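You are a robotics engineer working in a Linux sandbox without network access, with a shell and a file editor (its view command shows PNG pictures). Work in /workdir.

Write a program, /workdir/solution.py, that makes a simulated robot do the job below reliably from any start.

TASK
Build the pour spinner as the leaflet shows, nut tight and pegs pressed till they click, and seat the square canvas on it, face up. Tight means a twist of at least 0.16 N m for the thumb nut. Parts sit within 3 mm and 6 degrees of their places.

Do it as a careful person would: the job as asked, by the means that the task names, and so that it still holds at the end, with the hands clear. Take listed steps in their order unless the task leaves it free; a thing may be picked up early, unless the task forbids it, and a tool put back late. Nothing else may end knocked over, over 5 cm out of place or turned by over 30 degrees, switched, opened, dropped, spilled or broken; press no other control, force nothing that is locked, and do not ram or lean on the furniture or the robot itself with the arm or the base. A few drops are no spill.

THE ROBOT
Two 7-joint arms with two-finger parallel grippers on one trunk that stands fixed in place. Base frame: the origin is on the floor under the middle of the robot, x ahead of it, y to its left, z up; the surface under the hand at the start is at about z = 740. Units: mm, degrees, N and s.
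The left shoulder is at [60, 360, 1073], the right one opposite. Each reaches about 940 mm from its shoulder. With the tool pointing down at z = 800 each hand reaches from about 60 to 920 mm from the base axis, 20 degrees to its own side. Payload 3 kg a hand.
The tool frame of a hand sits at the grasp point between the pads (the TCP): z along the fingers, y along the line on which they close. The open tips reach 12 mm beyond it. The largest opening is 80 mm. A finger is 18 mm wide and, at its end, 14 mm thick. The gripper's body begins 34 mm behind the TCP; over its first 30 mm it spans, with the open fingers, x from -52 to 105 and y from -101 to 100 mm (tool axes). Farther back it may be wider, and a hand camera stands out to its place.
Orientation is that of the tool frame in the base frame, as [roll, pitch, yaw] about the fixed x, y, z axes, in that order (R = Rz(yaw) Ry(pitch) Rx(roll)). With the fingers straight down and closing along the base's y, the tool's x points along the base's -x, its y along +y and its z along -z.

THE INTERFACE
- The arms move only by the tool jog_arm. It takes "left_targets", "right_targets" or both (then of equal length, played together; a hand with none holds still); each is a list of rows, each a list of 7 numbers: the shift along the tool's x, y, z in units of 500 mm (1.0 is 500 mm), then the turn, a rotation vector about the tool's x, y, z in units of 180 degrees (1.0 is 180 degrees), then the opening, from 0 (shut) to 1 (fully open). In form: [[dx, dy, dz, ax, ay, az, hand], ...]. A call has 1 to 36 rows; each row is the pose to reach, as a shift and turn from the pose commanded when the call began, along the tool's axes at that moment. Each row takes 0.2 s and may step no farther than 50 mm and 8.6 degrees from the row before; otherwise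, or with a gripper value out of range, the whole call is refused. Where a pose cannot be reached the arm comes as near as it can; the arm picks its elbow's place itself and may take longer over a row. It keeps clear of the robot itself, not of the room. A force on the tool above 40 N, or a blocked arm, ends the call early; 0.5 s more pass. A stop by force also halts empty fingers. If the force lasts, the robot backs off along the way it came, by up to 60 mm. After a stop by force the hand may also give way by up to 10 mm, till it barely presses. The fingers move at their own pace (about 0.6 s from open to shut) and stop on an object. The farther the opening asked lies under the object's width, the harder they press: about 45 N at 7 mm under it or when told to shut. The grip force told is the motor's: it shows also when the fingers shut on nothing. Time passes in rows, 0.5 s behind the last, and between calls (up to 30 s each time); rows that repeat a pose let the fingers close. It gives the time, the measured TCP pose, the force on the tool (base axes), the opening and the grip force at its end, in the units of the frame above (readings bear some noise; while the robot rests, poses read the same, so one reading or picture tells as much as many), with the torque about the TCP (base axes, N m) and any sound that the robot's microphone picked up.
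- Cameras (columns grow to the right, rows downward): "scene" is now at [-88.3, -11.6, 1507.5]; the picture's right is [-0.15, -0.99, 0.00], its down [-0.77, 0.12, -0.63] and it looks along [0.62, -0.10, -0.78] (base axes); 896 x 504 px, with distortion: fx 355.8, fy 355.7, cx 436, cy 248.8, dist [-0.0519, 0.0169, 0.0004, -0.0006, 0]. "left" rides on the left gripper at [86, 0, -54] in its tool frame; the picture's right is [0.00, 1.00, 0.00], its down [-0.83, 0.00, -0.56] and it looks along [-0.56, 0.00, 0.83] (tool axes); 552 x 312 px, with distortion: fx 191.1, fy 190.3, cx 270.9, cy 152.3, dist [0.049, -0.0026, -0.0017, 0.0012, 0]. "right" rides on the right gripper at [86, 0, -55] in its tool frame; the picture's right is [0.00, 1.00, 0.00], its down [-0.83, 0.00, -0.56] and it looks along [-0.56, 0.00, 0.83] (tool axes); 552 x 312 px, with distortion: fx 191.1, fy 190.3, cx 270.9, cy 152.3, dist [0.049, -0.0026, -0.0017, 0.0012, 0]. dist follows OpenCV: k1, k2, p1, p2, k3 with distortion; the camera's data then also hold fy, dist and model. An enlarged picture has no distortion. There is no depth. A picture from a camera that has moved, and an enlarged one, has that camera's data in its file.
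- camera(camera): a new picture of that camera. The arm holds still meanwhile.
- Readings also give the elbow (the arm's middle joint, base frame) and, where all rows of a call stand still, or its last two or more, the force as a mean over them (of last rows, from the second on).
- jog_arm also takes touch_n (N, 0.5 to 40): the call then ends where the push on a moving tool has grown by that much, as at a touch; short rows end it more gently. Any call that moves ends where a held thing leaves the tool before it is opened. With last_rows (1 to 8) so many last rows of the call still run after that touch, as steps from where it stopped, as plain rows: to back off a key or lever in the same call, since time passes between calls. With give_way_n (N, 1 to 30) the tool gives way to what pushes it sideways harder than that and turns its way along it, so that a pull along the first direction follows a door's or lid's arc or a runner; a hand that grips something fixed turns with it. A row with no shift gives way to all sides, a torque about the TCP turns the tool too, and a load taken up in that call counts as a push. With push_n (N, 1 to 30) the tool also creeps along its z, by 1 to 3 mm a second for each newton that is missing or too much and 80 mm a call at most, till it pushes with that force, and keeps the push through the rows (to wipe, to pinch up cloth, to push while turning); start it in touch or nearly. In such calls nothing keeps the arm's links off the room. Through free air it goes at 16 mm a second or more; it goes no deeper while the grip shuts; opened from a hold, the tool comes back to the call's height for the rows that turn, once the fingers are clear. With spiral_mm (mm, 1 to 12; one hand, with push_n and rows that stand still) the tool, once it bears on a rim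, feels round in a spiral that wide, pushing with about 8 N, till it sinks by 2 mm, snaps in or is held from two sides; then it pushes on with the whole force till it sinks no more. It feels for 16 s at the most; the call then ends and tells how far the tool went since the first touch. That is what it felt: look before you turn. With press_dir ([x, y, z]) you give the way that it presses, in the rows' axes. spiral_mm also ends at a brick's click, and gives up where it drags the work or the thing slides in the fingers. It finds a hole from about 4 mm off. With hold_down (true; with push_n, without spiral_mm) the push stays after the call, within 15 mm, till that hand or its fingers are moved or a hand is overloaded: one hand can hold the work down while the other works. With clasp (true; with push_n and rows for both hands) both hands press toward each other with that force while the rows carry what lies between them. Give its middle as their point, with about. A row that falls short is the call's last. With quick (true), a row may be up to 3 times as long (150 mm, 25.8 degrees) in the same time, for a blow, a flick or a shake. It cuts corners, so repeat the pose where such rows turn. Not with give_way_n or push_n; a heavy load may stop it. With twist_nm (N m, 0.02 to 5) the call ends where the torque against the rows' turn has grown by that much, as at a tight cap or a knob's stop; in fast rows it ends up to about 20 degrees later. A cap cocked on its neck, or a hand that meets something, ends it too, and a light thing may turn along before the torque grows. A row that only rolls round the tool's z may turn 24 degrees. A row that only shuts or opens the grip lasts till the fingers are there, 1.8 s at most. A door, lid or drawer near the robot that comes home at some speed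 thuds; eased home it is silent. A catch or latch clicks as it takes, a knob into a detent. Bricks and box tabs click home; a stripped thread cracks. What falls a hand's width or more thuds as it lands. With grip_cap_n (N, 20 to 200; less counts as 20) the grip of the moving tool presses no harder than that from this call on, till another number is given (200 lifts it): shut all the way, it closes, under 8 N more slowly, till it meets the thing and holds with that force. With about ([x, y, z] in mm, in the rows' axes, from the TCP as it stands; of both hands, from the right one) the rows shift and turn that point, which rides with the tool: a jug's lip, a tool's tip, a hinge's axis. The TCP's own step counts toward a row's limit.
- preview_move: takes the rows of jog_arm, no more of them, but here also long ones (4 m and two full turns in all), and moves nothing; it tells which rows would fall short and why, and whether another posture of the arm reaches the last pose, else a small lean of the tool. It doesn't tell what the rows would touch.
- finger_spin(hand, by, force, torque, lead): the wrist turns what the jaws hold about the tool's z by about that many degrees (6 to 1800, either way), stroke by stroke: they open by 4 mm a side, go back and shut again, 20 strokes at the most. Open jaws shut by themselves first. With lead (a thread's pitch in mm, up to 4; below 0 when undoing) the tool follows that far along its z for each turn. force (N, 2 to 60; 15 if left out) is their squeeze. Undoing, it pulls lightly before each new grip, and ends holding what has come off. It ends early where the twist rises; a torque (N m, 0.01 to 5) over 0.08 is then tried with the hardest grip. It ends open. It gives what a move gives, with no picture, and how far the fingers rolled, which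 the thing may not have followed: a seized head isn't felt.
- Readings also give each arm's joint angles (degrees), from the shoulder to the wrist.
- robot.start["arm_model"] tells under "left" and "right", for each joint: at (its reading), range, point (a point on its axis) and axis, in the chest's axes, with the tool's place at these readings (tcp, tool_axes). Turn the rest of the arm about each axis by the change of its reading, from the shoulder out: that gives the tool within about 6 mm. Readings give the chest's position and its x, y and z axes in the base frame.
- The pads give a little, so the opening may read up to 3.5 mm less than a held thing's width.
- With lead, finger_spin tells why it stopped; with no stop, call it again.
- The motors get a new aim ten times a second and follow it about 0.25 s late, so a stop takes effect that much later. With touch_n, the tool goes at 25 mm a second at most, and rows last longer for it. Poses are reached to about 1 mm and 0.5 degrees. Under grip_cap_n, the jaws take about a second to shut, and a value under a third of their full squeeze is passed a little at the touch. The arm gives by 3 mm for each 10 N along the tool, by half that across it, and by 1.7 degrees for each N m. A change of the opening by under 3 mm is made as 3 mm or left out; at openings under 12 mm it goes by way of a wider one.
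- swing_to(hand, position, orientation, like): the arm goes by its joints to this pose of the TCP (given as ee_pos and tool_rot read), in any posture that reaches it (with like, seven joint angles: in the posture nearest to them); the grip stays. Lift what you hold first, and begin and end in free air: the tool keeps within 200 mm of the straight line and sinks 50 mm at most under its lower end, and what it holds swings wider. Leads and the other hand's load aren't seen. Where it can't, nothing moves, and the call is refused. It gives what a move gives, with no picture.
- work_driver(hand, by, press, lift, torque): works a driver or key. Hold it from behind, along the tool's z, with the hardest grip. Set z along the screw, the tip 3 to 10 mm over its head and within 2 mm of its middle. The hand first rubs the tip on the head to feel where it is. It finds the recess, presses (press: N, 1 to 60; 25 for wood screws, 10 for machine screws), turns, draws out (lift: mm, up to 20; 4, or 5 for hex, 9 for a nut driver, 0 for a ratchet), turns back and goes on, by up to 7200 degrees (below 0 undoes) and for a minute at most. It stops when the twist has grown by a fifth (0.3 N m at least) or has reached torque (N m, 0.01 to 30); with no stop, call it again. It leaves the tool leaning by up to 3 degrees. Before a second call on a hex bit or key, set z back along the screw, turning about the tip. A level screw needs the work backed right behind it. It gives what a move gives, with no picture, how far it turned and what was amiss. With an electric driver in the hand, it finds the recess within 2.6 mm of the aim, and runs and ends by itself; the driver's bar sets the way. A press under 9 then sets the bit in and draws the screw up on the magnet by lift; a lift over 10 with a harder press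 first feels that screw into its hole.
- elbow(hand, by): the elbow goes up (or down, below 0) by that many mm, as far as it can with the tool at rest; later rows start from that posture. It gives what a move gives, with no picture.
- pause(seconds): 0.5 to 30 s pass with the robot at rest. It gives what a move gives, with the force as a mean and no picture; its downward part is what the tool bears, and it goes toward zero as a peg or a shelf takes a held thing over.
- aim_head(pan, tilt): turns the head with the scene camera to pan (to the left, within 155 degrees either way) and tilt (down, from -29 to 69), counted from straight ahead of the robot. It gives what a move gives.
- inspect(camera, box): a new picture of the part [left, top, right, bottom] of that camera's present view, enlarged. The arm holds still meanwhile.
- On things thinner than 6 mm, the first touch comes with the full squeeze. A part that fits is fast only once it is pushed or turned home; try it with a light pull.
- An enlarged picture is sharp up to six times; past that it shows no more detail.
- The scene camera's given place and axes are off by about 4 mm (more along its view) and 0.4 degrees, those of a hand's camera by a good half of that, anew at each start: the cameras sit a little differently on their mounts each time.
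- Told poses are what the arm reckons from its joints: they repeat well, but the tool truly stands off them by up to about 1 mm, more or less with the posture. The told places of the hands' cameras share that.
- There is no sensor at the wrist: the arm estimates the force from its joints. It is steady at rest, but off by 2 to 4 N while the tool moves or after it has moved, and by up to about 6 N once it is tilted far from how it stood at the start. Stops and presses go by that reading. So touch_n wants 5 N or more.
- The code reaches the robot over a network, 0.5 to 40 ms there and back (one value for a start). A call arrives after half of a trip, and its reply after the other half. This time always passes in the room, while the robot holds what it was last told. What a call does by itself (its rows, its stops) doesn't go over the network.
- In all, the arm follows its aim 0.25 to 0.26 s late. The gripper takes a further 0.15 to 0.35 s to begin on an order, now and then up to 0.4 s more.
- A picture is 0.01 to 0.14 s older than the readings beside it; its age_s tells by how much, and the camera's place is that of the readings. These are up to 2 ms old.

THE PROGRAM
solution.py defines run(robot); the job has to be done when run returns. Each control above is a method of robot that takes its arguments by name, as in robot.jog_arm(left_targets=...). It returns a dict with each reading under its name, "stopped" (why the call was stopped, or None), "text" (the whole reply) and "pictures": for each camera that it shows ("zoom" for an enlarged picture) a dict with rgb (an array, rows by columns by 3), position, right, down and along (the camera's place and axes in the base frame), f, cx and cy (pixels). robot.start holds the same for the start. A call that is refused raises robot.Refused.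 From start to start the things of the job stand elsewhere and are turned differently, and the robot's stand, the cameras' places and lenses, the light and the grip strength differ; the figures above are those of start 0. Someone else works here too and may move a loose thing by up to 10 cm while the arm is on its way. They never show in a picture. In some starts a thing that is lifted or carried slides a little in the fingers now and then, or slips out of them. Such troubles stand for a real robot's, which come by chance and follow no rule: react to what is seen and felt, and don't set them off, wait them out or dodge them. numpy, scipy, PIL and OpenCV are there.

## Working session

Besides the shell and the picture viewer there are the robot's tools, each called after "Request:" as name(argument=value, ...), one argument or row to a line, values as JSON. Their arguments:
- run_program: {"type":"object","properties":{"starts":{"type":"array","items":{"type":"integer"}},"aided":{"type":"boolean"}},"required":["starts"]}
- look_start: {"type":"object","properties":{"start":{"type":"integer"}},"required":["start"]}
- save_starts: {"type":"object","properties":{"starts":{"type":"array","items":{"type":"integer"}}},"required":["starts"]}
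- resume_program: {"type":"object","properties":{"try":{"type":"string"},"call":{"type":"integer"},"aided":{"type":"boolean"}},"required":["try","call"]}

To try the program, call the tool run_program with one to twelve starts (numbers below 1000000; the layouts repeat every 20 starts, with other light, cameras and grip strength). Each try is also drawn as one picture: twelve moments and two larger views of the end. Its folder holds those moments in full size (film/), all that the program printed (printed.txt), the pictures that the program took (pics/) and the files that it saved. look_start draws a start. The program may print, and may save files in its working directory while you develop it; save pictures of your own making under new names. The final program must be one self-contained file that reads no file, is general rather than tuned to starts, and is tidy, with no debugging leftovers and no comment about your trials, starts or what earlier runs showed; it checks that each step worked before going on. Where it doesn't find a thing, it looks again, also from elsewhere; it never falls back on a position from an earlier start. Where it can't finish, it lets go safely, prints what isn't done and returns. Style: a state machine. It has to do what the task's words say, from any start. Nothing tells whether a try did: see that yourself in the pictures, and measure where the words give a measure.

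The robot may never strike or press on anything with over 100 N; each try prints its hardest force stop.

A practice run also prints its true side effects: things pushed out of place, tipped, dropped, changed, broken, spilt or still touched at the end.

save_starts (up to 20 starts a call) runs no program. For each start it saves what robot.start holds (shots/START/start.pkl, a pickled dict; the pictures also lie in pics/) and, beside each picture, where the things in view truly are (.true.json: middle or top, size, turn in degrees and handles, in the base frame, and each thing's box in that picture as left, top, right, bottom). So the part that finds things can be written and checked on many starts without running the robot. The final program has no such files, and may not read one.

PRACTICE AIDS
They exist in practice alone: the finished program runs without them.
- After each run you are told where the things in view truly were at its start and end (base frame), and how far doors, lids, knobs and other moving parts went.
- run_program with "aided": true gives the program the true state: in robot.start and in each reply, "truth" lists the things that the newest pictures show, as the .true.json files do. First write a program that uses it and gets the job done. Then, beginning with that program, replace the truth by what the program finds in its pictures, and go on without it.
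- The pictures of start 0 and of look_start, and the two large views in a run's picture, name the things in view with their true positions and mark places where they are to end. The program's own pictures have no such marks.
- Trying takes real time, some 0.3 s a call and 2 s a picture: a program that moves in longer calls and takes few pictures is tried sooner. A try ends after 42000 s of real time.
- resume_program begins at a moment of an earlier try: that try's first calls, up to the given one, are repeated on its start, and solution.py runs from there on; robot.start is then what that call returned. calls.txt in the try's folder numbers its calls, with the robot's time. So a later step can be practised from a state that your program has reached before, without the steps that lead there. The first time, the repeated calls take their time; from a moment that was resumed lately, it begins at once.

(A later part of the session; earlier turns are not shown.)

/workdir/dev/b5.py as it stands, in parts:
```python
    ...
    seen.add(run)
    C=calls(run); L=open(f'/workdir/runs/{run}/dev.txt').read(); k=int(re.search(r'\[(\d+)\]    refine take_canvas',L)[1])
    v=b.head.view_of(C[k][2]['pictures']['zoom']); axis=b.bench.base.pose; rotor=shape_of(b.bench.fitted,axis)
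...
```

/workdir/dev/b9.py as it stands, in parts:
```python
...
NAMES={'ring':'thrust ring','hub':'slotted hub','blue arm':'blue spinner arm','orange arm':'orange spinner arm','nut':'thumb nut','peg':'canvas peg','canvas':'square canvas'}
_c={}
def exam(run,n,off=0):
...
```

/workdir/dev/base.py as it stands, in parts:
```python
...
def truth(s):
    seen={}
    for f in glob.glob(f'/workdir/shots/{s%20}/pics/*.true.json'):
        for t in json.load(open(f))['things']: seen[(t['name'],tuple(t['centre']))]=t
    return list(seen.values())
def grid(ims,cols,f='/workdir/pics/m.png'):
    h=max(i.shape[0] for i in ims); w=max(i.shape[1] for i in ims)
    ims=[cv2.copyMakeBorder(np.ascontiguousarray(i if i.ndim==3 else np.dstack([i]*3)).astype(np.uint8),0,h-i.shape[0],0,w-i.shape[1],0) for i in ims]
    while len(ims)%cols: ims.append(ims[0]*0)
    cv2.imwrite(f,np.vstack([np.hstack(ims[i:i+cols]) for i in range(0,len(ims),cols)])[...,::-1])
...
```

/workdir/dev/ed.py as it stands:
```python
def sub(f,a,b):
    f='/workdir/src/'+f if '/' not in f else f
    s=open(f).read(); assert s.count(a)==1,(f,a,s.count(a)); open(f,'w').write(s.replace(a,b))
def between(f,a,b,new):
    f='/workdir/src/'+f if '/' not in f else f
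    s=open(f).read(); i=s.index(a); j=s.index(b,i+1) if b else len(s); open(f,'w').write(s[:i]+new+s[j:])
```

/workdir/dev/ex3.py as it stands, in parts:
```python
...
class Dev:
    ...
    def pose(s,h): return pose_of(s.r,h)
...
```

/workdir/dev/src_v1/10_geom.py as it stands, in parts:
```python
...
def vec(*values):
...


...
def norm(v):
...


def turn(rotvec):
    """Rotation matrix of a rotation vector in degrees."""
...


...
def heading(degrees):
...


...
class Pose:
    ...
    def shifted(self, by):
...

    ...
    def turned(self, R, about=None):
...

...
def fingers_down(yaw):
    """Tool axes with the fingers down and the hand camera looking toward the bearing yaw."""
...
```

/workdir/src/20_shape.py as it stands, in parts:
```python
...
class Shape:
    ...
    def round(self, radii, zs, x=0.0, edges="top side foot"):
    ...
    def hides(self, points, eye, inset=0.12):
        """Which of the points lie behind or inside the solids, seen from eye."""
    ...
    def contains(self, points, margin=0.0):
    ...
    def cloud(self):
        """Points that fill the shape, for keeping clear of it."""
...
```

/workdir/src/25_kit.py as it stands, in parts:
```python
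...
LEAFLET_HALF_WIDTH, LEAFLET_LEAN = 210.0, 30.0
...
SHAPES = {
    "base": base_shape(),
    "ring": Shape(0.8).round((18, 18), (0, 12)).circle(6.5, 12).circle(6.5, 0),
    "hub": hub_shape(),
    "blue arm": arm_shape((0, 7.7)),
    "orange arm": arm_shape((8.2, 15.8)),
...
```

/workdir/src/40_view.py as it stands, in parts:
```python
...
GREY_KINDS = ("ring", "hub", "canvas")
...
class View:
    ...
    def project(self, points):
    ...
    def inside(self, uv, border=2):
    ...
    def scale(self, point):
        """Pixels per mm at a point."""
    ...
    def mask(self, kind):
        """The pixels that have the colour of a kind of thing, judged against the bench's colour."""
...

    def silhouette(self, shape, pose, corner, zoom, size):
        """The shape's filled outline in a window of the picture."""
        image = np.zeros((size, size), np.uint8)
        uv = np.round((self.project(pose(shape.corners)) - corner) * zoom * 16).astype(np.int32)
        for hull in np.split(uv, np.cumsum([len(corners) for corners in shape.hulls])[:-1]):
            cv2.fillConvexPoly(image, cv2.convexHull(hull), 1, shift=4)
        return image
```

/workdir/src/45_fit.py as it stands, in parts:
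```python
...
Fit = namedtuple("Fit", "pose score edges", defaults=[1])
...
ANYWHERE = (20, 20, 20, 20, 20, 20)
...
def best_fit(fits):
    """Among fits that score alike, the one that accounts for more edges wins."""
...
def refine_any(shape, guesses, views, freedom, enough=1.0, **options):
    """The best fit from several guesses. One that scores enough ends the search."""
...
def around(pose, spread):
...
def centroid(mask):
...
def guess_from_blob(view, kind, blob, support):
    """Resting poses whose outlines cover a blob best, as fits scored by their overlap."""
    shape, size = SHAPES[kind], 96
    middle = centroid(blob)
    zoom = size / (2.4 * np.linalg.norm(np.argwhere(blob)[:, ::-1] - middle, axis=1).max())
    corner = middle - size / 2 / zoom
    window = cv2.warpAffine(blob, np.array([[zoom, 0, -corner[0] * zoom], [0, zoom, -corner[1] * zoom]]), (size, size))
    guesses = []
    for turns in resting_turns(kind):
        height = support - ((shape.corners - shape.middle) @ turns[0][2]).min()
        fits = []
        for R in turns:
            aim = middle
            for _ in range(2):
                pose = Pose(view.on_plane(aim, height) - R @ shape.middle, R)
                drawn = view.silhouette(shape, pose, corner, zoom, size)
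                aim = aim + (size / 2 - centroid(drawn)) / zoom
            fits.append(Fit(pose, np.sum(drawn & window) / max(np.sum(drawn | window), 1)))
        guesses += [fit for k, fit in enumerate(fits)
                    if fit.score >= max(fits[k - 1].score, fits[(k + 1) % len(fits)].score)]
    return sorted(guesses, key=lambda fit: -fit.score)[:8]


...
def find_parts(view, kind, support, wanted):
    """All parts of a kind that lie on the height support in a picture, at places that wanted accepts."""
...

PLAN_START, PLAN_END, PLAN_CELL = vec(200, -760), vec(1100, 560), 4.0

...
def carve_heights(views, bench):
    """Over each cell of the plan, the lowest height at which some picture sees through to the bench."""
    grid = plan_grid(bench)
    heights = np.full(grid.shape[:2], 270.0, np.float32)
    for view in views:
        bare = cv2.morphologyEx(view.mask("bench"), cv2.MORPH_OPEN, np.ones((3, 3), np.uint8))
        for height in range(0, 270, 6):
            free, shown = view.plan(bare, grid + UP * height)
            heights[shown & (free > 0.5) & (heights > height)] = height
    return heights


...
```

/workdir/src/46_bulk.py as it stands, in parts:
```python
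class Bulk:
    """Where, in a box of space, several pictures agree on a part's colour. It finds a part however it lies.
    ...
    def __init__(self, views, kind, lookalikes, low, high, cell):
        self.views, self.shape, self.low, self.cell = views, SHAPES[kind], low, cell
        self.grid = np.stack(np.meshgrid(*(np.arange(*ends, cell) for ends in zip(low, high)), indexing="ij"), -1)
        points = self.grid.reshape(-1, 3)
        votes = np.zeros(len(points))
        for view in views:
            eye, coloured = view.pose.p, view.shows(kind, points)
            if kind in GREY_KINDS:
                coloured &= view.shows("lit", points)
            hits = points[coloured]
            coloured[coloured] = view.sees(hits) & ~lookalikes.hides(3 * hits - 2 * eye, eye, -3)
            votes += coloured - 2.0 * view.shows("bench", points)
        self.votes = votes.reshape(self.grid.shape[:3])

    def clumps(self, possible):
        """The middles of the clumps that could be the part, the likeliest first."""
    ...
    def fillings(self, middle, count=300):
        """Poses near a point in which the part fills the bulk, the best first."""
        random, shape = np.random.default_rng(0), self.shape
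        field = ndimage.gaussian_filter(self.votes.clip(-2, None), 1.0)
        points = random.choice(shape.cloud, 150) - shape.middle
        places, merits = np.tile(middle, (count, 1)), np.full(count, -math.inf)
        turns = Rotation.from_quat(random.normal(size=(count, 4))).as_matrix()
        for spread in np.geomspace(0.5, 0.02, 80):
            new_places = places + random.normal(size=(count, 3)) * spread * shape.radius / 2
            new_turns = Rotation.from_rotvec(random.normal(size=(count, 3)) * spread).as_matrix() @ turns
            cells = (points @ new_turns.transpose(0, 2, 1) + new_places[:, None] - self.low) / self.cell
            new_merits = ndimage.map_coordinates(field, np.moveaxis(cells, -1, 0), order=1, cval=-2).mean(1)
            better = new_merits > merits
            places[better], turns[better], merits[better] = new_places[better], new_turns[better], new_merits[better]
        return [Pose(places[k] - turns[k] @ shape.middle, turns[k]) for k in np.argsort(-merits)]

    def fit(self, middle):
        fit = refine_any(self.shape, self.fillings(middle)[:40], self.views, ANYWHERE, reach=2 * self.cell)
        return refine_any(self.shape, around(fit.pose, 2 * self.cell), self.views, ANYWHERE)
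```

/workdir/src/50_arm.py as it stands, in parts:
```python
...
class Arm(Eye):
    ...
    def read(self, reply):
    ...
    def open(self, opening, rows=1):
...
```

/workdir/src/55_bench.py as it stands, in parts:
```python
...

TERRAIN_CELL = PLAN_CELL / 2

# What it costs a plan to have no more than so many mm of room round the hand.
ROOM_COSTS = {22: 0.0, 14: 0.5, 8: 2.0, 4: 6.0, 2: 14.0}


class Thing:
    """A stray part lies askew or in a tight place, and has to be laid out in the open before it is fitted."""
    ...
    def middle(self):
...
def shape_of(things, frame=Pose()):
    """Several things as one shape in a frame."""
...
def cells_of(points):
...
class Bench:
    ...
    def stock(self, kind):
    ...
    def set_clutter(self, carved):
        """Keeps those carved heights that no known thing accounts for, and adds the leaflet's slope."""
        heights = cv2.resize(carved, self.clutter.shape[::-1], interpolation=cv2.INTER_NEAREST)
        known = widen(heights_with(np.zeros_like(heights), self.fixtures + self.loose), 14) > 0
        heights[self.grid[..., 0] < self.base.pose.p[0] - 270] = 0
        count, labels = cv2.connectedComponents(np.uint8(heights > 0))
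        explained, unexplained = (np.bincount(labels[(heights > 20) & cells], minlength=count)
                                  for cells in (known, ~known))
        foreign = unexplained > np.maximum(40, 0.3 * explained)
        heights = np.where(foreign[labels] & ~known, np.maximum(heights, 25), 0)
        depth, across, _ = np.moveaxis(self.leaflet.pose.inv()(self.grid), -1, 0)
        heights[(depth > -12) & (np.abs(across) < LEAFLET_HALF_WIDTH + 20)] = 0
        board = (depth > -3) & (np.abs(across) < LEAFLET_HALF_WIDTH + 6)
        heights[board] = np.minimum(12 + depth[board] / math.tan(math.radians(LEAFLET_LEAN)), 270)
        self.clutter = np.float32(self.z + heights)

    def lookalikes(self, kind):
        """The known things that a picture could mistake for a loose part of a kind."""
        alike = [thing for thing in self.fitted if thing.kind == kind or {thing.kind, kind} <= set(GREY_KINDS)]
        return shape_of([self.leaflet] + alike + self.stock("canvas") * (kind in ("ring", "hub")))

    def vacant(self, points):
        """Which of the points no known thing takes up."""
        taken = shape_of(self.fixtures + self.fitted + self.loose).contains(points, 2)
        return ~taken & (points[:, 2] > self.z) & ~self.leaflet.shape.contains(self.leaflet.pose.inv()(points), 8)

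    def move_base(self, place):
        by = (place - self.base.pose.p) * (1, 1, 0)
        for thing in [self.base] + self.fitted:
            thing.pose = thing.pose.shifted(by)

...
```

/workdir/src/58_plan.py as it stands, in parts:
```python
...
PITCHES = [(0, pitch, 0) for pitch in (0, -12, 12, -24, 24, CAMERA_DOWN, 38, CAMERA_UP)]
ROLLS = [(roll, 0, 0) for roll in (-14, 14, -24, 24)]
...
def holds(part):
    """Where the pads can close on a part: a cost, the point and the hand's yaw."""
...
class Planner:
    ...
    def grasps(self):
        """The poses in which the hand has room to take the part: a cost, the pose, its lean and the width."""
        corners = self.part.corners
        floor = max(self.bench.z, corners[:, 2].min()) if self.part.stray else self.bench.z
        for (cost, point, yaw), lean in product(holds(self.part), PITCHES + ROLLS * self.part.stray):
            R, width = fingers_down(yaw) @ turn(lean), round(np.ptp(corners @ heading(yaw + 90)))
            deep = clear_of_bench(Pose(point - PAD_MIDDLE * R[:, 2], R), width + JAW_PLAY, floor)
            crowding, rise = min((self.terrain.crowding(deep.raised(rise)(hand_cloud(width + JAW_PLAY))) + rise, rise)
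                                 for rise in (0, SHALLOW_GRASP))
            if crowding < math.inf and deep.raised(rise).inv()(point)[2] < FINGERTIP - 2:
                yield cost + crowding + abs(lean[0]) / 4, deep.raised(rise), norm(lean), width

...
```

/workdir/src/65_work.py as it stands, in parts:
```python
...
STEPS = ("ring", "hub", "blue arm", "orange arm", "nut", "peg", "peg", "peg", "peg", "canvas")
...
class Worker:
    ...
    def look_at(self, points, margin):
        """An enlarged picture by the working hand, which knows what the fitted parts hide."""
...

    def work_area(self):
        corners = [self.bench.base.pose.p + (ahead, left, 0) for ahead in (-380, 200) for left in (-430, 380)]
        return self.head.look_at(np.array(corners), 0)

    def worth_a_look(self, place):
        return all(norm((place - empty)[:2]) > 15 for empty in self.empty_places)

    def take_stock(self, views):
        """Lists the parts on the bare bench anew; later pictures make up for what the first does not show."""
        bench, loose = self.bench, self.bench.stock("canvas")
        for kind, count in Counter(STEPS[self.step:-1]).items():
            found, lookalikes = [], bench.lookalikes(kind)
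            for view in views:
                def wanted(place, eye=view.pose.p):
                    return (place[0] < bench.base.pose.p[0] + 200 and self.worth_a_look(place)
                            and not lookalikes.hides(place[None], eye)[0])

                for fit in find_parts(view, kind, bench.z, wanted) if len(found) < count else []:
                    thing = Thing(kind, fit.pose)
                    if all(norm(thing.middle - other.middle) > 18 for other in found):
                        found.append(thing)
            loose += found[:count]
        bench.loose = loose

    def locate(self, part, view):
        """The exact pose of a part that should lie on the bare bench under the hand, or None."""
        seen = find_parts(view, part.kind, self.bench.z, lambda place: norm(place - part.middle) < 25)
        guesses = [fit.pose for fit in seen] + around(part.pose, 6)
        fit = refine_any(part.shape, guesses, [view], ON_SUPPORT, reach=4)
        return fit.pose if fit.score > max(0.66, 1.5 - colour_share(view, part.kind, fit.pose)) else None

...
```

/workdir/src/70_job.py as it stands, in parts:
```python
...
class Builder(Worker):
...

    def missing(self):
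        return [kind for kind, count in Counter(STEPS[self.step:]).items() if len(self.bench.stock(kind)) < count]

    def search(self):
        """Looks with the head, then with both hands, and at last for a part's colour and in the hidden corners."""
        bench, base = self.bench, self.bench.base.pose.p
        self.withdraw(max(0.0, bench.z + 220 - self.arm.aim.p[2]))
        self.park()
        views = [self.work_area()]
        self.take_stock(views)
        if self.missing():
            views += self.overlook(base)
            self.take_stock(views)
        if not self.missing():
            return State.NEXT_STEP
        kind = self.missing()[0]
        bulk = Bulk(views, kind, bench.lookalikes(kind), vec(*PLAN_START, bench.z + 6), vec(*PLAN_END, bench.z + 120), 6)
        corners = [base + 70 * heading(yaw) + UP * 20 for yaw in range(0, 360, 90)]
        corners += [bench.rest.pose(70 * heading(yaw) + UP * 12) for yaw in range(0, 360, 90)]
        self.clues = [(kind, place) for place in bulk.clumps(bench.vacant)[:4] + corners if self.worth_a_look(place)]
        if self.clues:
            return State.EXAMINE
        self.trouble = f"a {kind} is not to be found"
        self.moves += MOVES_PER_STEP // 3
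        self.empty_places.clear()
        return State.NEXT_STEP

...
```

View /workdir/start0/pics/000_scene.png

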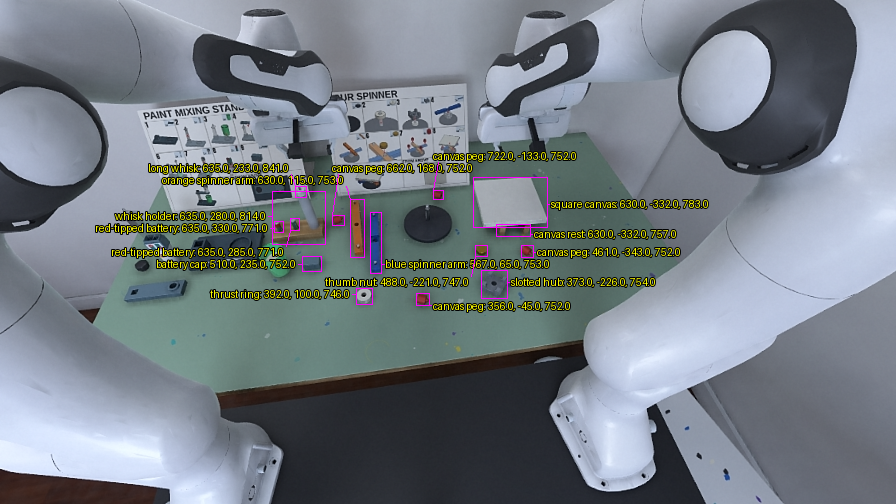

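```bash
cd /workdir && cat dev/hooks.py dev/hooks2.py; python3 - <<'E'
exec(open('/workdir/dev/base.py').read())
for s in range(10):
    T=truth(s); b=[t for t in T if 'spinner base' in t['name'] or t['name'].endswith('base')]
    print(s,[(t['name'],t['centre']) for t in b],[(t['name'],t['centre'],t['size'][2]) for t in T if t['size'][2]>70 and 'leaflet' not in t['name'] and 'base' not in t['name']])
E
grep -c "== examine" runs/022*/dev.txt
```

```text
# ---- dev hooks
import pickle, time, traceback
np.set_printoptions(precision=2, suppress=True, linewidth=170)
_LOG = []
def log(*a):
    with open('dev.txt', 'a') as f: print(f'[{_N[0]}]', *a, file=f)
_N = [0]
def fmt(P): return 'None' if P is None else f'{P.p.round(2)} rv{turn_of(P.R).round(1)}'
class Proxy:
    def __init__(s, robot):
        s._r = robot; s.start = robot.start; s.Refused = robot.Refused
        s._f = open('calls.pkl', 'wb'); pickle.dump(('start', {}, dict(robot.start)), s._f)
    def __getattr__(s, name):
        def call(**kw):
            _N[0] += 1
            try: r = getattr(s._r, name)(**kw)
            except s.Refused as e:
                pickle.dump((name, kw, str(e)), s._f); log('REFUSED', name, e); raise
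            pickle.dump((name, kw, dict(r)), s._f); s._f.flush()
            extra = [l for l in r['text'].split('\n') if not l.startswith(('left_', 'right_', 'chest', 'head pan', 't: '))]
            side = 'left' if 'left_targets' in kw or kw.get('hand') == 'left' else 'right'
            with open('trace.txt', 'a') as f:
                print(_N[0], r.get('t'), name, side[0], {k: (len(v) if 'targets' in k else v) for k, v in kw.items()}, *(r.get(side + '_' + k, '') for k in ('ee_pos', 'tool_rot', 'ft_force', 'width', 'finger_force', 'joint angles')), ' | '.join(extra)[:400] if name not in ('inspect', 'camera') else '', file=f)
            return r
        return call

def _wrap_states():
    for st in State:
        if st is State.DONE: continue
        def make(name, f):
            def g(self):
                import copy
                r = self.robot; objs = [self, self.head, self.fitter, self.helper]
                for o in objs: o.robot = None
                try: pickle.dump((name, self), open(f'ck_{_N[0]:03d}_{name}.pkl', 'wb')) if False else _save(name, self)
                finally:
                    for o in objs: o.robot = r
                t = time.process_time()
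                log('==', name, self.part.kind if self.part else '', fmt(self.part.pose) if self.part and name in ('approach', 'grasp') else '')
                try: return f(self)
                except (Trouble, r.Refused) as e:
                    log('TROUBLE', e); _LOG.append(e)
                    if len(_LOG) < _SHOW: print(f'[{_N[0]}] {name} {self.part.kind if self.part else ""}: {str(e)[:70]}')
                    if len(_LOG) > _ABORT: self.moves = 999
                    raise
                finally:
                    if time.process_time() - t > 8: log('cpu', round(time.process_time() - t, 1))
            return g
        setattr(Builder, st.name.lower(), make(st.name.lower(), getattr(Builder, st.name.lower())))
def _flat(o, memo):
    if isinstance(o, Shape): return ('@shape', next(k for k, v in SHAPES.items() if v is o))
    if isinstance(o, tuple) and hasattr(o, '_fields'): return ('@nt', type(o).__name__, [_flat(x, memo) for x in o])
    if isinstance(o, Exception): return str(o)
    if isinstance(o, (list, tuple)): return ('@seq', isinstance(o, tuple), [_flat(x, memo) for x in o])
    if isinstance(o, (Builder, Eye, Bench, Thing, Pose, Chain)):
        if id(o) in memo: return ('@ref', id(o))
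        memo[id(o)] = o
        return ('@obj', type(o).__name__, id(o), {k: ({**v, 'rgb': np.zeros(np.shape(v['rgb']), np.uint8)} if k == 'lens' else _flat(v, memo)) for k, v in vars(o).items()})
    return o
def _unflat(o, memo):
    if not (isinstance(o, tuple) and o and isinstance(o[0], str) and o[0][:1] == '@'): return o
    if o[0] == '@shape': return SHAPES[o[1]]
    if o[0] == '@nt': return globals()[o[1]](*[_unflat(x, memo) for x in o[2]])
    if o[0] == '@seq': return (tuple if o[1] else list)(_unflat(x, memo) for x in o[2])
    if o[0] == '@ref': return memo[o[1]]
    x = memo[o[2]] = object.__new__(globals()[o[1]])
    for k, v in o[3].items(): x.__dict__[k] = _unflat(v, memo)
    return x
def _save(name, b):
    import zlib
    with open('ck.pkl', 'ab') as f: pickle.dump((_N[0], name, zlib.compress(pickle.dumps(_flat(b, {})), 1)), f)
def _wrap_fn(owner, name, show):
    f = getattr(owner, name) if owner else globals()[name]
    def g(*a, **k):
        r = f(*a, **k); s = show(r, *a)
        if s: log('  ', name, s)
        return r
    setattr(owner, name, g) if owner else globals().__setitem__(name, g)
def _show_refine(r, shape, guess, *a):
    import sys
    fr = sys._getframe(2).f_code.co_name
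    if fr in ('find_parts', '<genexpr>', 'refine_any') or sys._getframe(3).f_code.co_name == '<genexpr>': return None
    return f'{fr} {next((k for k, v in SHAPES.items() if v is shape), "")} s={r.score:.2f} at {r.pose.p.round(1)} d={(r.pose.p - guess.p).round(2)} r={turn_of(r.pose.R @ guess.R.T).round(1)}'
_RESUME, _SHOW, _ABORT = None, 7, 20
def _install():
    _wrap_states()
    _wrap_fn(None, 'refine', _show_refine)
    _wrap_fn(None, 'refine_any', lambda r, shape, *a: f'{__import__("sys")._getframe(2).f_code.co_name} {next((k for k, v in SHAPES.items() if v is shape), "")} s={r.score:.2f} {fmt(r.pose)}')
    _wrap_fn(Bulk, 'clumps', lambda r, *a: str([p.round().tolist() for p in r[:6]]))
    _wrap_fn(Planner, 'stroke', lambda r, *a: 'None' if r is None else f'{r.arm.name} cost {r.cost:.1f} {fmt(r.start)} to {r.end.p.round()}')
    _wrap_fn(None, 'find_parts', lambda r, v, kind, *a: kind + ' ' + ' | '.join(f'{f.score:.2f} {f.pose(SHAPES[kind].middle).round()} t{f.pose.tilt:.0f}' for f in r))
    _wrap_fn(Builder, 'choose', lambda r, b, part: 'None' if r is None else f'{r.arm.name} cost {r.cost:.1f} {r.grasp.p.round()} yaw {hand_yaw(r.grasp):.0f} lean {angle_between(r.grasp.R[:, 2], -UP):.0f} ' + ('direct' if r.release is None else f'release {r.release.p.round()}'))
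    _wrap_fn(Builder, 'measure_grip', lambda r, b, *a: f'{r} {fmt(b.grip)}')
    _wrap_fn(Builder, 'lower_to', lambda r, b, *a: f'{b.height_held():.1f} off {((b.arm.pose @ b.grip).p - b.seat.p)[:2] @ b.arm.pose.R[:2, :2]}')
    _wrap_fn(Arm, 'home_in', lambda r, arm, pose, point, tol: f'miss {(arm.pose(point) - pose(point)) @ pose.R}')
    _wrap_fn(None, 'plan_scoop', lambda r, *a: f'{r.arm.name} cost {r.cost:.1f} yaw {r.canvas.yaw:.0f} along {r.hold.p[1]} ' + ' '.join(f'{p.p.round()} dip {90 - angle_between(p.R[:, 2], -UP):.1f}' for p in r[4:]))
def run(robot):
    _install()
    proxy = Proxy(robot)
    if _RESUME is None:
        b, state = Builder(proxy), State.SURVEY
    else:
        import zlib, base64
        n, name, blob = _RESUME; _N[0] = n
        b, state = _unflat(pickle.loads(zlib.decompress(base64.b64decode(blob))), {}), State[name.upper()]
        for k, v in dict(fastened=False, failed_grasps=[], clues=[], empty_places=[]).items(): b.__dict__.setdefault(k, v)
        if 'fixtures' in vars(b.bench):
            b.bench.rest = vars(b.bench).pop('fixtures')[1]; b.bench.leaflet = Thing('leaflet', level(b.bench.base.pose.p + (150, 0, 0)))
            for t in b.bench.fixtures + b.bench.loose + b.bench.fitted: t.stray = False
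        for o in (b, b.head, b.fitter, b.helper): o.robot = proxy
    state = globals().get('_before', lambda b, s: s)(b, state)
    b.run(state)
    print('steps done', b.step, 'cpu', round(time.process_time()))
0 [] [('long whisk', [635.0, 233.0, 841.0], 142.0), ('whisk holder', [635.0, 280.0, 814.0], 148.0)]
1 [('spinner base', [610.0, -140.0, 780.0])] [('long whisk', [635.0, 183.0, 841.0], 142.0), ('green mixing beaker', [510.0, 270.0, 779.0], 78.0), ('whisk holder', [635.0, 230.0, 814.0], 148.0)]
2 [] [('long whisk', [635.0, 283.0, 841.0], 142.0), ('whisk holder', [635.0, 330.0, 814.0], 148.0), ('green mixing beaker', [510.0, 370.0, 779.0], 78.0)]
3 [] [('long whisk', [635.0, 183.0, 841.0], 142.0), ('whisk holder', [635.0, 230.0, 814.0], 148.0), ('green mixing beaker', [510.0, 270.0, 779.0], 78.0)]
4 [] [('long whisk', [685.0, 233.0, 841.0], 142.0), ('green mixing beaker', [560.0, 320.0, 779.0], 78.0), ('whisk holder', [685.0, 280.0, 814.0], 148.0)]
5 [] [('long whisk', [735.0, 183.0, 841.0], 142.0), ('green mixing beaker', [610.0, 270.0, 779.0], 78.0), ('whisk holder', [735.0, 230.0, 814.0], 148.0)]
6 [('spinner base', [610.0, -40.0, 780.0])] [('long whisk', [635.0, 283.0, 841.0], 142.0), ('green mixing beaker', [510.0, 370.0, 779.0], 78.0)]
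7 [('spinner base', [610.0, -140.0, 780.0])] [('long whisk', [635.0, 183.0, 841.0], 142.0), ('whisk holder', [635.0, 230.0, 814.0], 148.0)]
8 [('spinner base', [610.0, -40.0, 780.0])] [('long whisk', [635.0, 283.0, 841.0], 142.0), ('whisk holder', [635.0, 330.0, 814.0], 148.0)]
9 [('spinner base', [610.0, -40.0, 780.0])] [('long whisk', [635.0, 283.0, 841.0], 142.0), ('whisk holder', [635.0, 330.0, 814.0], 148.0)]
runs/022_start62/dev.txt:17
runs/022_start63/dev.txt:20
runs/022_start64/dev.txt:1
runs/022_start65/dev.txt:0
runs/022_start66/dev.txt:3
runs/022_start67/dev.txt:0
runs/022_start68/dev.txt:28
runs/022_start69/dev.txt:24
```

```bash
cd /workdir && python3 - <<'E'
exec(open('dev/ed.py').read())
sub('55_bench.py','''TERRAIN_CELL = PLAN_CELL / 2
''','''TERRAIN_CELL = PLAN_CELL / 2

# Where the spinner's parts are looked for, from the base. Another kit lies farther to the left.
AREA_START, AREA_END = vec(-380, -480, 0), vec(200, 380, 120)
''')
sub('55_bench.py','''        heights[board] = np.minimum(12 + depth[board] / math.tan(math.radians(LEAFLET_LEAN)), 270)
''','''        heights[board] = np.minimum(12 + depth[board] / math.tan(math.radians(LEAFLET_LEAN)), TALLEST)
        heights[:, -1] = TALLEST
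''')
sub('55_bench.py','''        """Keeps those carved heights that no known thing accounts for, and adds the leaflet's slope."""''',
'''        """Keeps those carved heights that no known thing accounts for, and adds the leaflet's slope.

        The map's left edge stands for all that may lie beyond it.
        """''')
between('55_bench.py','    def lookalikes','    def move_base','''    def lookalikes(self, kind):
        """The known things that a picture could mistake for a further part of a kind."""
        return shape_of([self.leaflet] + [thing for thing in self.fitted + self.loose
                                          if thing.kind == kind or {thing.kind, kind} <= set(GREY_KINDS)])

    def vacant(self, points):
        """Which of the points lie in the work area, and in nothing that is known to be there."""
        offsets = points - self.base.pose.p
        return (((offsets > AREA_START) & (offsets < AREA_END)).all(1)
                & (points[:, 2] > self.clutter[tuple(cells_of(points).T)])
                & ~shape_of(self.fixtures + self.fitted + self.loose).contains(points, 2))

''')
sub('45_fit.py','PLAN_START, PLAN_END, PLAN_CELL = vec(200, -760), vec(1100, 560), 4.0','PLAN_START, PLAN_END, PLAN_CELL, TALLEST = vec(200, -760), vec(1100, 560), 4.0, 270')
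sub('45_fit.py','np.full(grid.shape[:2], 270.0, np.float32)','np.full(grid.shape[:2], TALLEST, np.float32)')
sub('45_fit.py','range(0, 270, 6)','range(0, TALLEST, 6)')
between('65_work.py','    def work_area','    def locate','''    def work_area(self):
        corners = [(ahead, left, 0) for ahead, left in product(*zip(AREA_START[:2], AREA_END[:2]))]
        return self.head.look_at(self.bench.base.pose(corners), 0)

    def worth_a_look(self, place):
        return all(norm((place - empty)[:2]) > 15 for empty in self.empty_places)

    def missing(self):
        return [kind for kind, count in Counter(STEPS[self.step:]).items() if len(self.bench.stock(kind)) < count]

    def take_stock(self, views):
        """Lists the parts on the bare bench anew; later pictures make up for what the first does not show."""
        def wanted(place):
            return place[0] < farthest and self.worth_a_look(place) and not lookalikes.hides(place[None], view.pose.p)[0]

        bench, farthest = self.bench, self.bench.base.pose.p[0] + AREA_END[0]
        bench.loose = bench.stock("canvas")
        for view, kind in product(views, Counter(STEPS[self.step:-1])):
            lookalikes = bench.lookalikes(kind)
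            for fit in find_parts(view, kind, bench.z, wanted) if kind in self.missing() else []:
                part = Thing(kind, fit.pose)
                if kind in self.missing() and bench.vacant(part.middle[None])[0]:
                    bench.loose.append(part)

''')
between('70_job.py','    def missing','    def search','')
sub('58_plan.py','''        corners = self.part.corners
        floor = max(self.bench.z, corners[:, 2].min()) if self.part.stray else self.bench.z
        for (cost, point, yaw), lean in product(holds(self.part), PITCHES + ROLLS * self.part.stray):
            R, width = fingers_down(yaw) @ turn(lean), round(np.ptp(corners @ heading(yaw + 90)))
''','''        cloud = self.part.pose(self.part.shape.cloud)
        floor = max(self.bench.z, cloud[:, 2].min()) if self.part.stray else self.bench.z
        for (cost, point, yaw), lean in product(holds(self.part), PITCHES + ROLLS * self.part.stray):
            between_pads = cloud[np.abs((cloud - point) @ heading(yaw)) < 17]
            R, width = fingers_down(yaw) @ turn(lean), round(np.ptp(between_pads @ heading(yaw + 90)))
''')
E
cat > dev/c1.py <<'E'
__name__='x'
exec(open('/workdir/dev/b9.py').read())
for run in ['020_start20']+[f'022_start{s}' for s in (62,63,64,66,68,69)]:
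    L=open(f'/workdir/runs/{run}/dev.txt').read()
    for m in re.finditer(r'\[(\d+)\] == examine',L):
        n=int(m[1])
        try: b,V,T=exam(run,n,270*(run[:3]=='020'))
        except Exception as e: print(run,n,'ERR',repr(e)[:50]); continue
        k,p=b.clues[0]; near=[(t['centre'],t['yaw'],t['tilt']) for t in T if norm((vec(*t['centre'])-p)[:2])<SHAPES[k].radius+45]
        if near: print(run,n,k,p.round(),len(V),near)
E
python3 dev/c1.py; python3 -c "
exec(open('/workdir/dev/base.py').read())
print([t for t in truth(1) if 'peg' in t['name']][0])"
```

```text
020_start20 311 peg [544. -32. 822.] 5 [([544.0, -33.0, 823.0], -142.0, 2), ([537.0, -39.0, 752.0], -9.0, 90)]
020_start20 339 peg [545. -32. 823.] 5 [([544.0, -33.0, 823.0], -142.0, 2), ([537.0, -39.0, 752.0], -9.0, 90)]
020_start20 367 peg [542. -35. 823.] 5 [([544.0, -33.0, 823.0], -142.0, 2), ([537.0, -39.0, 752.0], -9.0, 90)]
020_start20 428 peg [536. -39. 752.] 5 [([548.0, -29.0, 823.0], -145.0, 1), ([537.0, -39.0, 752.0], -9.0, 90)]
022_start62 110 peg [ 530. -151.  752.] 5 [([532.0, -150.0, 752.0], 49.0, 90)]
022_start62 144 peg [ 492. -168.  752.] 5 [([495.0, -166.0, 752.0], 105.0, 90)]
022_start62 179 peg [494. 173. 769.] 5 [([495.0, 174.0, 752.0], 74.0, 90)]
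022_start62 230 peg [494. 174. 769.] 5 [([495.0, 174.0, 752.0], 74.0, 90)]
022_start62 279 peg [439. 131. 769.] 5 [([437.0, 129.0, 752.0], 66.0, 90)]
022_start62 316 peg [494. 171. 768.] 5 [([495.0, 174.0, 752.0], 74.0, 90)]
022_start62 365 peg [494. 172. 768.] 5 [([495.0, 174.0, 752.0], 74.0, 90)]
022_start62 415 peg [409.  24. 766.] 5 [([401.0, 26.0, 752.0], -34.0, 90)]
022_start62 464 peg [495. 175. 769.] 5 [([495.0, 174.0, 752.0], 74.0, 90)]
022_start62 513 peg [494. 174. 769.] 5 [([495.0, 174.0, 752.0], 74.0, 90)]
022_start62 568 peg [494. 175. 769.] 5 [([495.0, 174.0, 752.0], 74.0, 90)]
022_start62 622 peg [494. 174. 769.] 5 [([495.0, 174.0, 752.0], 74.0, 90)]
022_start62 676 peg [493. 174. 770.] 5 [([495.0, 174.0, 752.0], 74.0, 90)]
022_start62 731 peg [495. 175. 769.] 5 [([495.0, 174.0, 752.0], 74.0, 90)]
022_start62 784 peg [439. 132. 769.] 5 [([437.0, 129.0, 752.0], 66.0, 90)]
022_start62 838 peg [494. 172. 768.] 5 [([495.0, 174.0, 752.0], 74.0, 90)]
022_start62 896 peg [493. 174. 769.] 5 [([495.0, 174.0, 752.0], 74.0, 90)]
022_start63 54 ring [ 620. -142.  758.] 5 [([610.0, -140.0, 770.0], 6.0, 0)]
022_start63 75 ring [ 620. -142.  758.] 5 [([610.0, -140.0, 770.0], 6.0, 0)]
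022_start63 110 ring [ 613. -150.  758.] 5 [([610.0, -140.0, 770.0], 6.0, 0)]
022_start63 131 ring [ 620. -142.  758.] 5 [([610.0, -140.0, 770.0], 6.0, 0)]
022_start63 166 ring [ 621. -161.  746.] 5 [([610.0, -140.0, 770.0], 6.0, 0)]
022_start63 205 ring [ 620. -142.  758.] 5 [([610.0, -140.0, 770.0], 6.0, 0)]
022_start63 226 ring [ 632. -144.  746.] 5 [([610.0, -140.0, 770.0], 6.0, 0)]
022_start63 261 ring [ 636. -193.  758.] 5 [([610.0, -140.0, 770.0], 6.0, 0)]
022_start63 424 ring [ 637. -195.  758.] 5 [([610.0, -140.0, 770.0], 6.0, 0)]
022_start63 483 ring [ 635. -191.  758.] 5 [([610.0, -140.0, 770.0], 6.0, 0)]
022_start63 550 ring [ 636. -192.  758.] 5 [([610.0, -140.0, 770.0], 6.0, 0)]
022_start63 585 ring [ 637. -193.  758.] 5 [([610.0, -140.0, 770.0], 6.0, 0)]
022_start63 651 ring [ 599. -156.  758.] 5 [([610.0, -140.0, 770.0], 6.0, 0)]
022_start63 686 ring [ 637. -193.  758.] 5 [([610.0, -140.0, 770.0], 6.0, 0)]
022_start63 741 ring [ 632. -144.  746.] 5 [([610.0, -140.0, 770.0], 6.0, 0)]
022_start63 807 ring [ 637. -193.  758.] 5 [([610.0, -140.0, 770.0], 6.0, 0)]
022_start64 283 blue arm [730. -90. 760.] 4 [([655.0, 16.0, 752.0], -15.0, 90)]
022_start66 618 peg [695.  18. 753.] 5 [([671.0, 23.0, 823.0], 45.0, 0), ([695.0, 17.0, 752.0], -79.0, 90)]
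022_start66 688 peg [689.  38. 780.] 5 [([671.0, 23.0, 823.0], 45.0, 0), ([695.0, 17.0, 752.0], -79.0, 90)]
022_start68 55 ring [629. -42. 759.] 5 [([610.0, -40.0, 770.0], 112.0, 0)]
022_start68 76 ring [630. -42. 759.] 5 [([610.0, -40.0, 770.0], 112.0, 0)]
022_start68 147 ring [613. -51. 759.] 5 [([610.0, -40.0, 770.0], 112.0, 0)]
022_start68 168 ring [629. -42. 759.] 5 [([610.0, -40.0, 770.0], 112.0, 0)]
022_start68 203 ring [619. -63. 747.] 5 [([610.0, -40.0, 770.0], 112.0, 0)]
022_start68 298 ring [630. -42. 759.] 5 [([610.0, -40.0, 770.0], 112.0, 0)]
022_start68 359 ring [631. -42. 759.] 5 [([610.0, -40.0, 770.0], 112.0, 0)]
022_start68 382 ring [630. -42. 759.] 5 [([610.0, -40.0, 770.0], 112.0, 0)]
022_start68 403 ring [630. -42. 759.] 5 [([610.0, -40.0, 770.0], 112.0, 0)]
022_start68 424 ring [631. -43. 759.] 5 [([610.0, -40.0, 770.0], 112.0, 0)]
022_start68 445 ring [630. -42. 759.] 5 [([610.0, -40.0, 770.0], 112.0, 0)]
022_start68 480 ring [636. -95. 759.] 5 [([610.0, -40.0, 770.0], 112.0, 0)]
022_start68 515 ring [635. -95. 759.] 5 [([610.0, -40.0, 770.0], 112.0, 0)]
022_start68 550 ring [637. -94. 759.] 5 [([610.0, -40.0, 770.0], 112.0, 0)]
022_start68 608 ring [631. -43. 759.] 5 [([610.0, -40.0, 770.0], 112.0, 0)]
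022_start68 681 ring [635. -95. 759.] 5 [([610.0, -40.0, 770.0], 112.0, 0)]
022_start68 752 ring [617. -25. 747.] 5 [([610.0, -40.0, 770.0], 112.0, 0)]
022_start68 846 ring [630. -42. 759.] 5 [([610.0, -40.0, 770.0], 112.0, 0)]
022_start68 883 ring [636. -94. 759.] 5 [([610.0, -40.0, 770.0], 112.0, 0)]
022_start69 55 ring [631. -41. 746.] 5 [([610.0, -40.0, 770.0], -20.0, 0)]
022_start69 90 ring [620. -61. 746.] 5 [([610.0, -40.0, 770.0], -20.0, 0)]
022_start69 271 ring [598. -55. 758.] 5 [([610.0, -40.0, 770.0], -20.0, 0)]
022_start69 415 ring [614. -22. 746.] 5 [([610.0, -40.0, 770.0], -20.0, 0)]
022_start69 450 ring [610. -39. 746.] 5 [([610.0, -40.0, 770.0], -20.0, 0)]
{'name': 'canvas peg', 'centre': [444.0, -33.0, 752.0], 'size': [24.0, 24.0, 29.0], 'yaw': 119.0, 'tilt': 90, 'foot_top_z': [740.0, 764.0], 'box': [219, 88, 236, 105]}
```

```bash
cd /workdir && cat > dev/c2.py <<'E'
__name__='x'
exec(open('/workdir/dev/b9.py').read())
CASES=[('020_start20',428),('022_start62',110),('022_start62',144),('022_start62',179),('022_start62',279),('022_start62',415),('022_start63',54),('022_start63',261),('022_start64',283),('022_start66',618),('022_start68',55),('022_start68',480),('022_start69',55)]
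def cases(CASES=CASES):
    for run,n in CASES:
        off=270*(run[:3]=='020')
        b,V,_=exam(run,n,off); C=_c[run]; T={}
        for name,kw,r in C[n-off+1:n-off+24]:
            if name=='inspect' and kw['camera']!='scene': T.update({tuple(t['centre']):t for t in r['truth']})
        b.bench.loose=b.bench.stock('canvas')
        for t in T.values():
            k=next((k for k,v in NAMES.items() if v==t['name']),None); c=vec(*t['centre'])
            if k and k!='canvas' and sum(v.inside(v.project(c),15) for v in V)>=4 and not any(norm(f.middle-c)<8 for f in b.bench.fitted):
                yield run,n,b,V,k,t
def test(CASES=CASES):
    for run,n,b,V,k,t in cases(CASES):
        c=vec(*t['centre']); place=c+(6,-5,3); radius=SHAPES[k].radius; t0=time.time()
        low,high=place-(radius+45),place+(radius+45)
        bulk=Bulk(V,k,b.bench.lookalikes(k),vec(*low[:2],b.bench.z-3),high,2+radius/50)
        cl=bulk.clumps(b.bench.vacant)[:2]
        fit=best_fit(map(bulk.fit,cl))
        print(run,n,k,len(cl),'s=%.2f'%fit.score, fit.pose and ('err',(fit.pose(SHAPES[k].middle)-c).round(1),'tilt %.0f'%fit.pose.tilt,t['tilt']),'%.1fs'%(time.time()-t0),flush=True)
if len(sys.argv)>1: test()
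E
python3 dev/c2.py go
```

```text
020_start20 428 peg 1 s=0.35 ('err', array([ 3.3,  6.2, -4.4]), 'tilt 129', 90) 7.1s
022_start62 110 peg 1 s=0.65 ('err', array([ 0.3,  0.1, -0.1]), 'tilt 90', 90) 3.7s
022_start62 144 peg 1 s=0.34 ('err', array([3.7, 1.2, 3.9]), 'tilt 9', 90) 3.8s
022_start62 179 peg 2 s=0.37 ('err', array([61.1, 48.7,  4.9]), 'tilt 17', 90) 7.3s
022_start62 179 peg 2 s=0.36 ('err', array([3. , 4.5, 5.2]), 'tilt 19', 90) 7.3s
022_start62 279 peg 2 s=0.80 ('err', array([59. , 44.9, -0.5]), 'tilt 91', 90) 7.6s
022_start62 279 peg 2 s=0.39 ('err', array([-54.5, -37.6,  -1.9]), 'tilt 150', 90) 7.6s
022_start62 415 peg 1 s=0.35 ('err', array([ 1.8, -2.1,  0.4]), 'tilt 8', 90) 4.5s
022_start63 54 ring 1 s=0.40 ('err', array([-0.4,  0.6, -0.3]), 'tilt 93', 0) 2.7s
022_start63 261 ring 1 s=0.40 ('err', array([-0.4,  0.2, -0.3]), 'tilt 140', 0) 2.6s
022_start66 618 peg 1 s=0.34 ('err', array([3.9, 2. , 4.3]), 'tilt 10', 90) 7.6s
022_start68 55 ring 1 s=0.40 ('err', array([-0.1, -0.1, -0.1]), 'tilt 112', 0) 2.9s
022_start68 480 ring 1 s=0.40 ('err', array([-0.4, -0.4, -0.1]), 'tilt 39', 0) 2.7s
022_start69 55 ring 1 s=0.33 ('err', array([-1.6,  0.8, -1. ]), 'tilt 57', 0) 2.8s
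```

```bash
cd /workdir && python3 - <<'E'
exec(open('dev/ed.py').read())
sub('40_view.py','''    def silhouette(self, shape, pose, corner, zoom, size):
        """The shape's filled outline in a window of the picture."""
        image = np.zeros((size, size), np.uint8)
        uv = np.round((self.project(pose(shape.corners)) - corner) * zoom * 16).astype(np.int32)
''','''
class Window:
    """A small square copy of a picture round a pixel, for comparing outlines."""

    SIZE = 96

    def __init__(self, view, middle, reach):
        self.view, self.corner, self.zoom = view, middle - reach, self.SIZE / (2 * reach)

    def cut(self, image):
        return cv2.warpAffine(image, self.zoom * np.column_stack([np.eye(2), -self.corner]), (self.SIZE, self.SIZE))

    def silhouette(self, shape, pose):
        image = np.zeros((self.SIZE, self.SIZE), np.uint8)
        uv = np.round((self.view.project(pose(shape.corners)) - self.corner) * self.zoom * 16).astype(np.int32)
''')
between('45_fit.py','    shape, size = SHAPES[kind], 96','    guesses = []','''    shape, middle = SHAPES[kind], centroid(blob)
    window = Window(view, middle, 1.2 * np.linalg.norm(np.argwhere(blob)[:, ::-1] - middle, axis=1).max())
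    seen = window.cut(blob)
''')
sub('45_fit.py','''                drawn = view.silhouette(shape, pose, corner, zoom, size)
                aim = aim + (size / 2 - centroid(drawn)) / zoom
            fits.append(Fit(pose, np.sum(drawn & window) / max(np.sum(drawn | window), 1)))''','''                drawn = window.silhouette(shape, pose)
                aim = aim + (Window.SIZE / 2 - centroid(drawn)) / window.zoom
            fits.append(Fit(pose, np.sum(drawn & seen) / max(np.sum(drawn | seen), 1)))''')
sub('46_bulk.py','self.views, self.shape, self.low, self.cell = views, SHAPES[kind], low, cell','self.views, self.kind, self.shape, self.low, self.cell = views, kind, SHAPES[kind], low, cell\n        self.random = np.random.default_rng(0)')
sub('46_bulk.py','random, shape = np.random.default_rng(0), self.shape','random, shape = self.random, self.shape')
between('46_bulk.py','    def fit(self, middle)','','''    def coverings(self, fillings, count=10):
        """Turns and shifts the fillings till their outlines cover the most of the part's colour and the least else."""
        def merit(pose):
            return sum(np.sum(window.silhouette(shape, pose) * weight) for window, weight in zip(windows, weights))

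        shape, middle = self.shape, fillings[0](self.shape.middle)
        windows = [Window(view, view.project(middle), 1.7 * shape.radius * view.scale(middle)) for view in self.views]
        weights = [window.cut(3.0 * window.view.mask(self.kind) - window.view.mask("bench") - 1) for window in windows]
        seeds = [pose.turned(pose.R @ R @ pose.R.T, pose(shape.middle))
                 for pose, R in product(fillings, Rotation.create_group("O").as_matrix())]
        for pose in sorted(seeds, key=merit)[-count:]:
            best = merit(pose)
            for spread in np.geomspace(1, 0.1, 150):
                shift, spin = spread * self.random.normal(size=(2, 3)) * (self.random.random((2, 3)) < 0.4)
                moved = pose.turned(turn(pose.R @ (20 * spin)), pose(shape.middle)).shifted(3 * shift)
                if (gained := merit(moved)) > best:
                    pose, best = moved, gained
            yield pose

    def fit(self, middle):
        fit = refine_any(self.shape, self.coverings(self.fillings(middle)[:10]), self.views, ANYWHERE)
        return refine_any(self.shape, around(fit.pose, 2 * self.cell), self.views, ANYWHERE)
''')
E
python3 dev/c2.py go
```

```text
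020_start20 428 peg 1 s=0.34 ('err', array([ 3.3,  6.2, -4.4]), 'tilt 129', 90) 3.9s
022_start62 110 peg 1 s=0.64 ('err', array([ 0.3,  0.1, -0.1]), 'tilt 90', 90) 2.3s
022_start62 144 peg 1 s=0.33 ('err', array([3.4, 1.2, 4.1]), 'tilt 10', 90) 2.3s
022_start62 179 peg 2 s=0.84 ('err', array([58.5, 45. , -0.8]), 'tilt 90', 90) 4.4s
022_start62 179 peg 2 s=0.72 ('err', array([-54.2, -36.4,  -0.8]), 'tilt 90', 90) 4.6s
022_start62 279 peg 2 s=0.80 ('err', array([59. , 44.9, -0.5]), 'tilt 91', 90) 4.5s
022_start62 279 peg 2 s=0.68 ('err', array([-53.8, -36.6,  -0.7]), 'tilt 90', 90) 4.4s
022_start62 415 peg 1 s=0.32 ('err', array([ 2.5, -2. ,  3.4]), 'tilt 8', 90) 2.6s
022_start63 54 ring 1 s=0.84 ('err', array([-0.2,  0.4,  0.3]), 'tilt 0', 0) 1.8s
022_start63 261 ring 1 s=0.87 ('err', array([-0.4,  0.5,  0.3]), 'tilt 180', 0) 1.7s
022_start66 618 peg 1 s=0.92 ('err', array([0.2, 0.7, 0.8]), 'tilt 90', 90) 4.2s
022_start68 55 ring 1 s=0.89 ('err', array([-0.3, -0. ,  0.5]), 'tilt 0', 0) 1.8s
022_start68 480 ring 1 s=0.90 ('err', array([-0.4, -0.1,  0.7]), 'tilt 180', 0) 1.7s
022_start69 55 ring 1 s=0.88 ('err', array([-1.2,  0.4, -0.5]), 'tilt 179', 0) 1.8s
```

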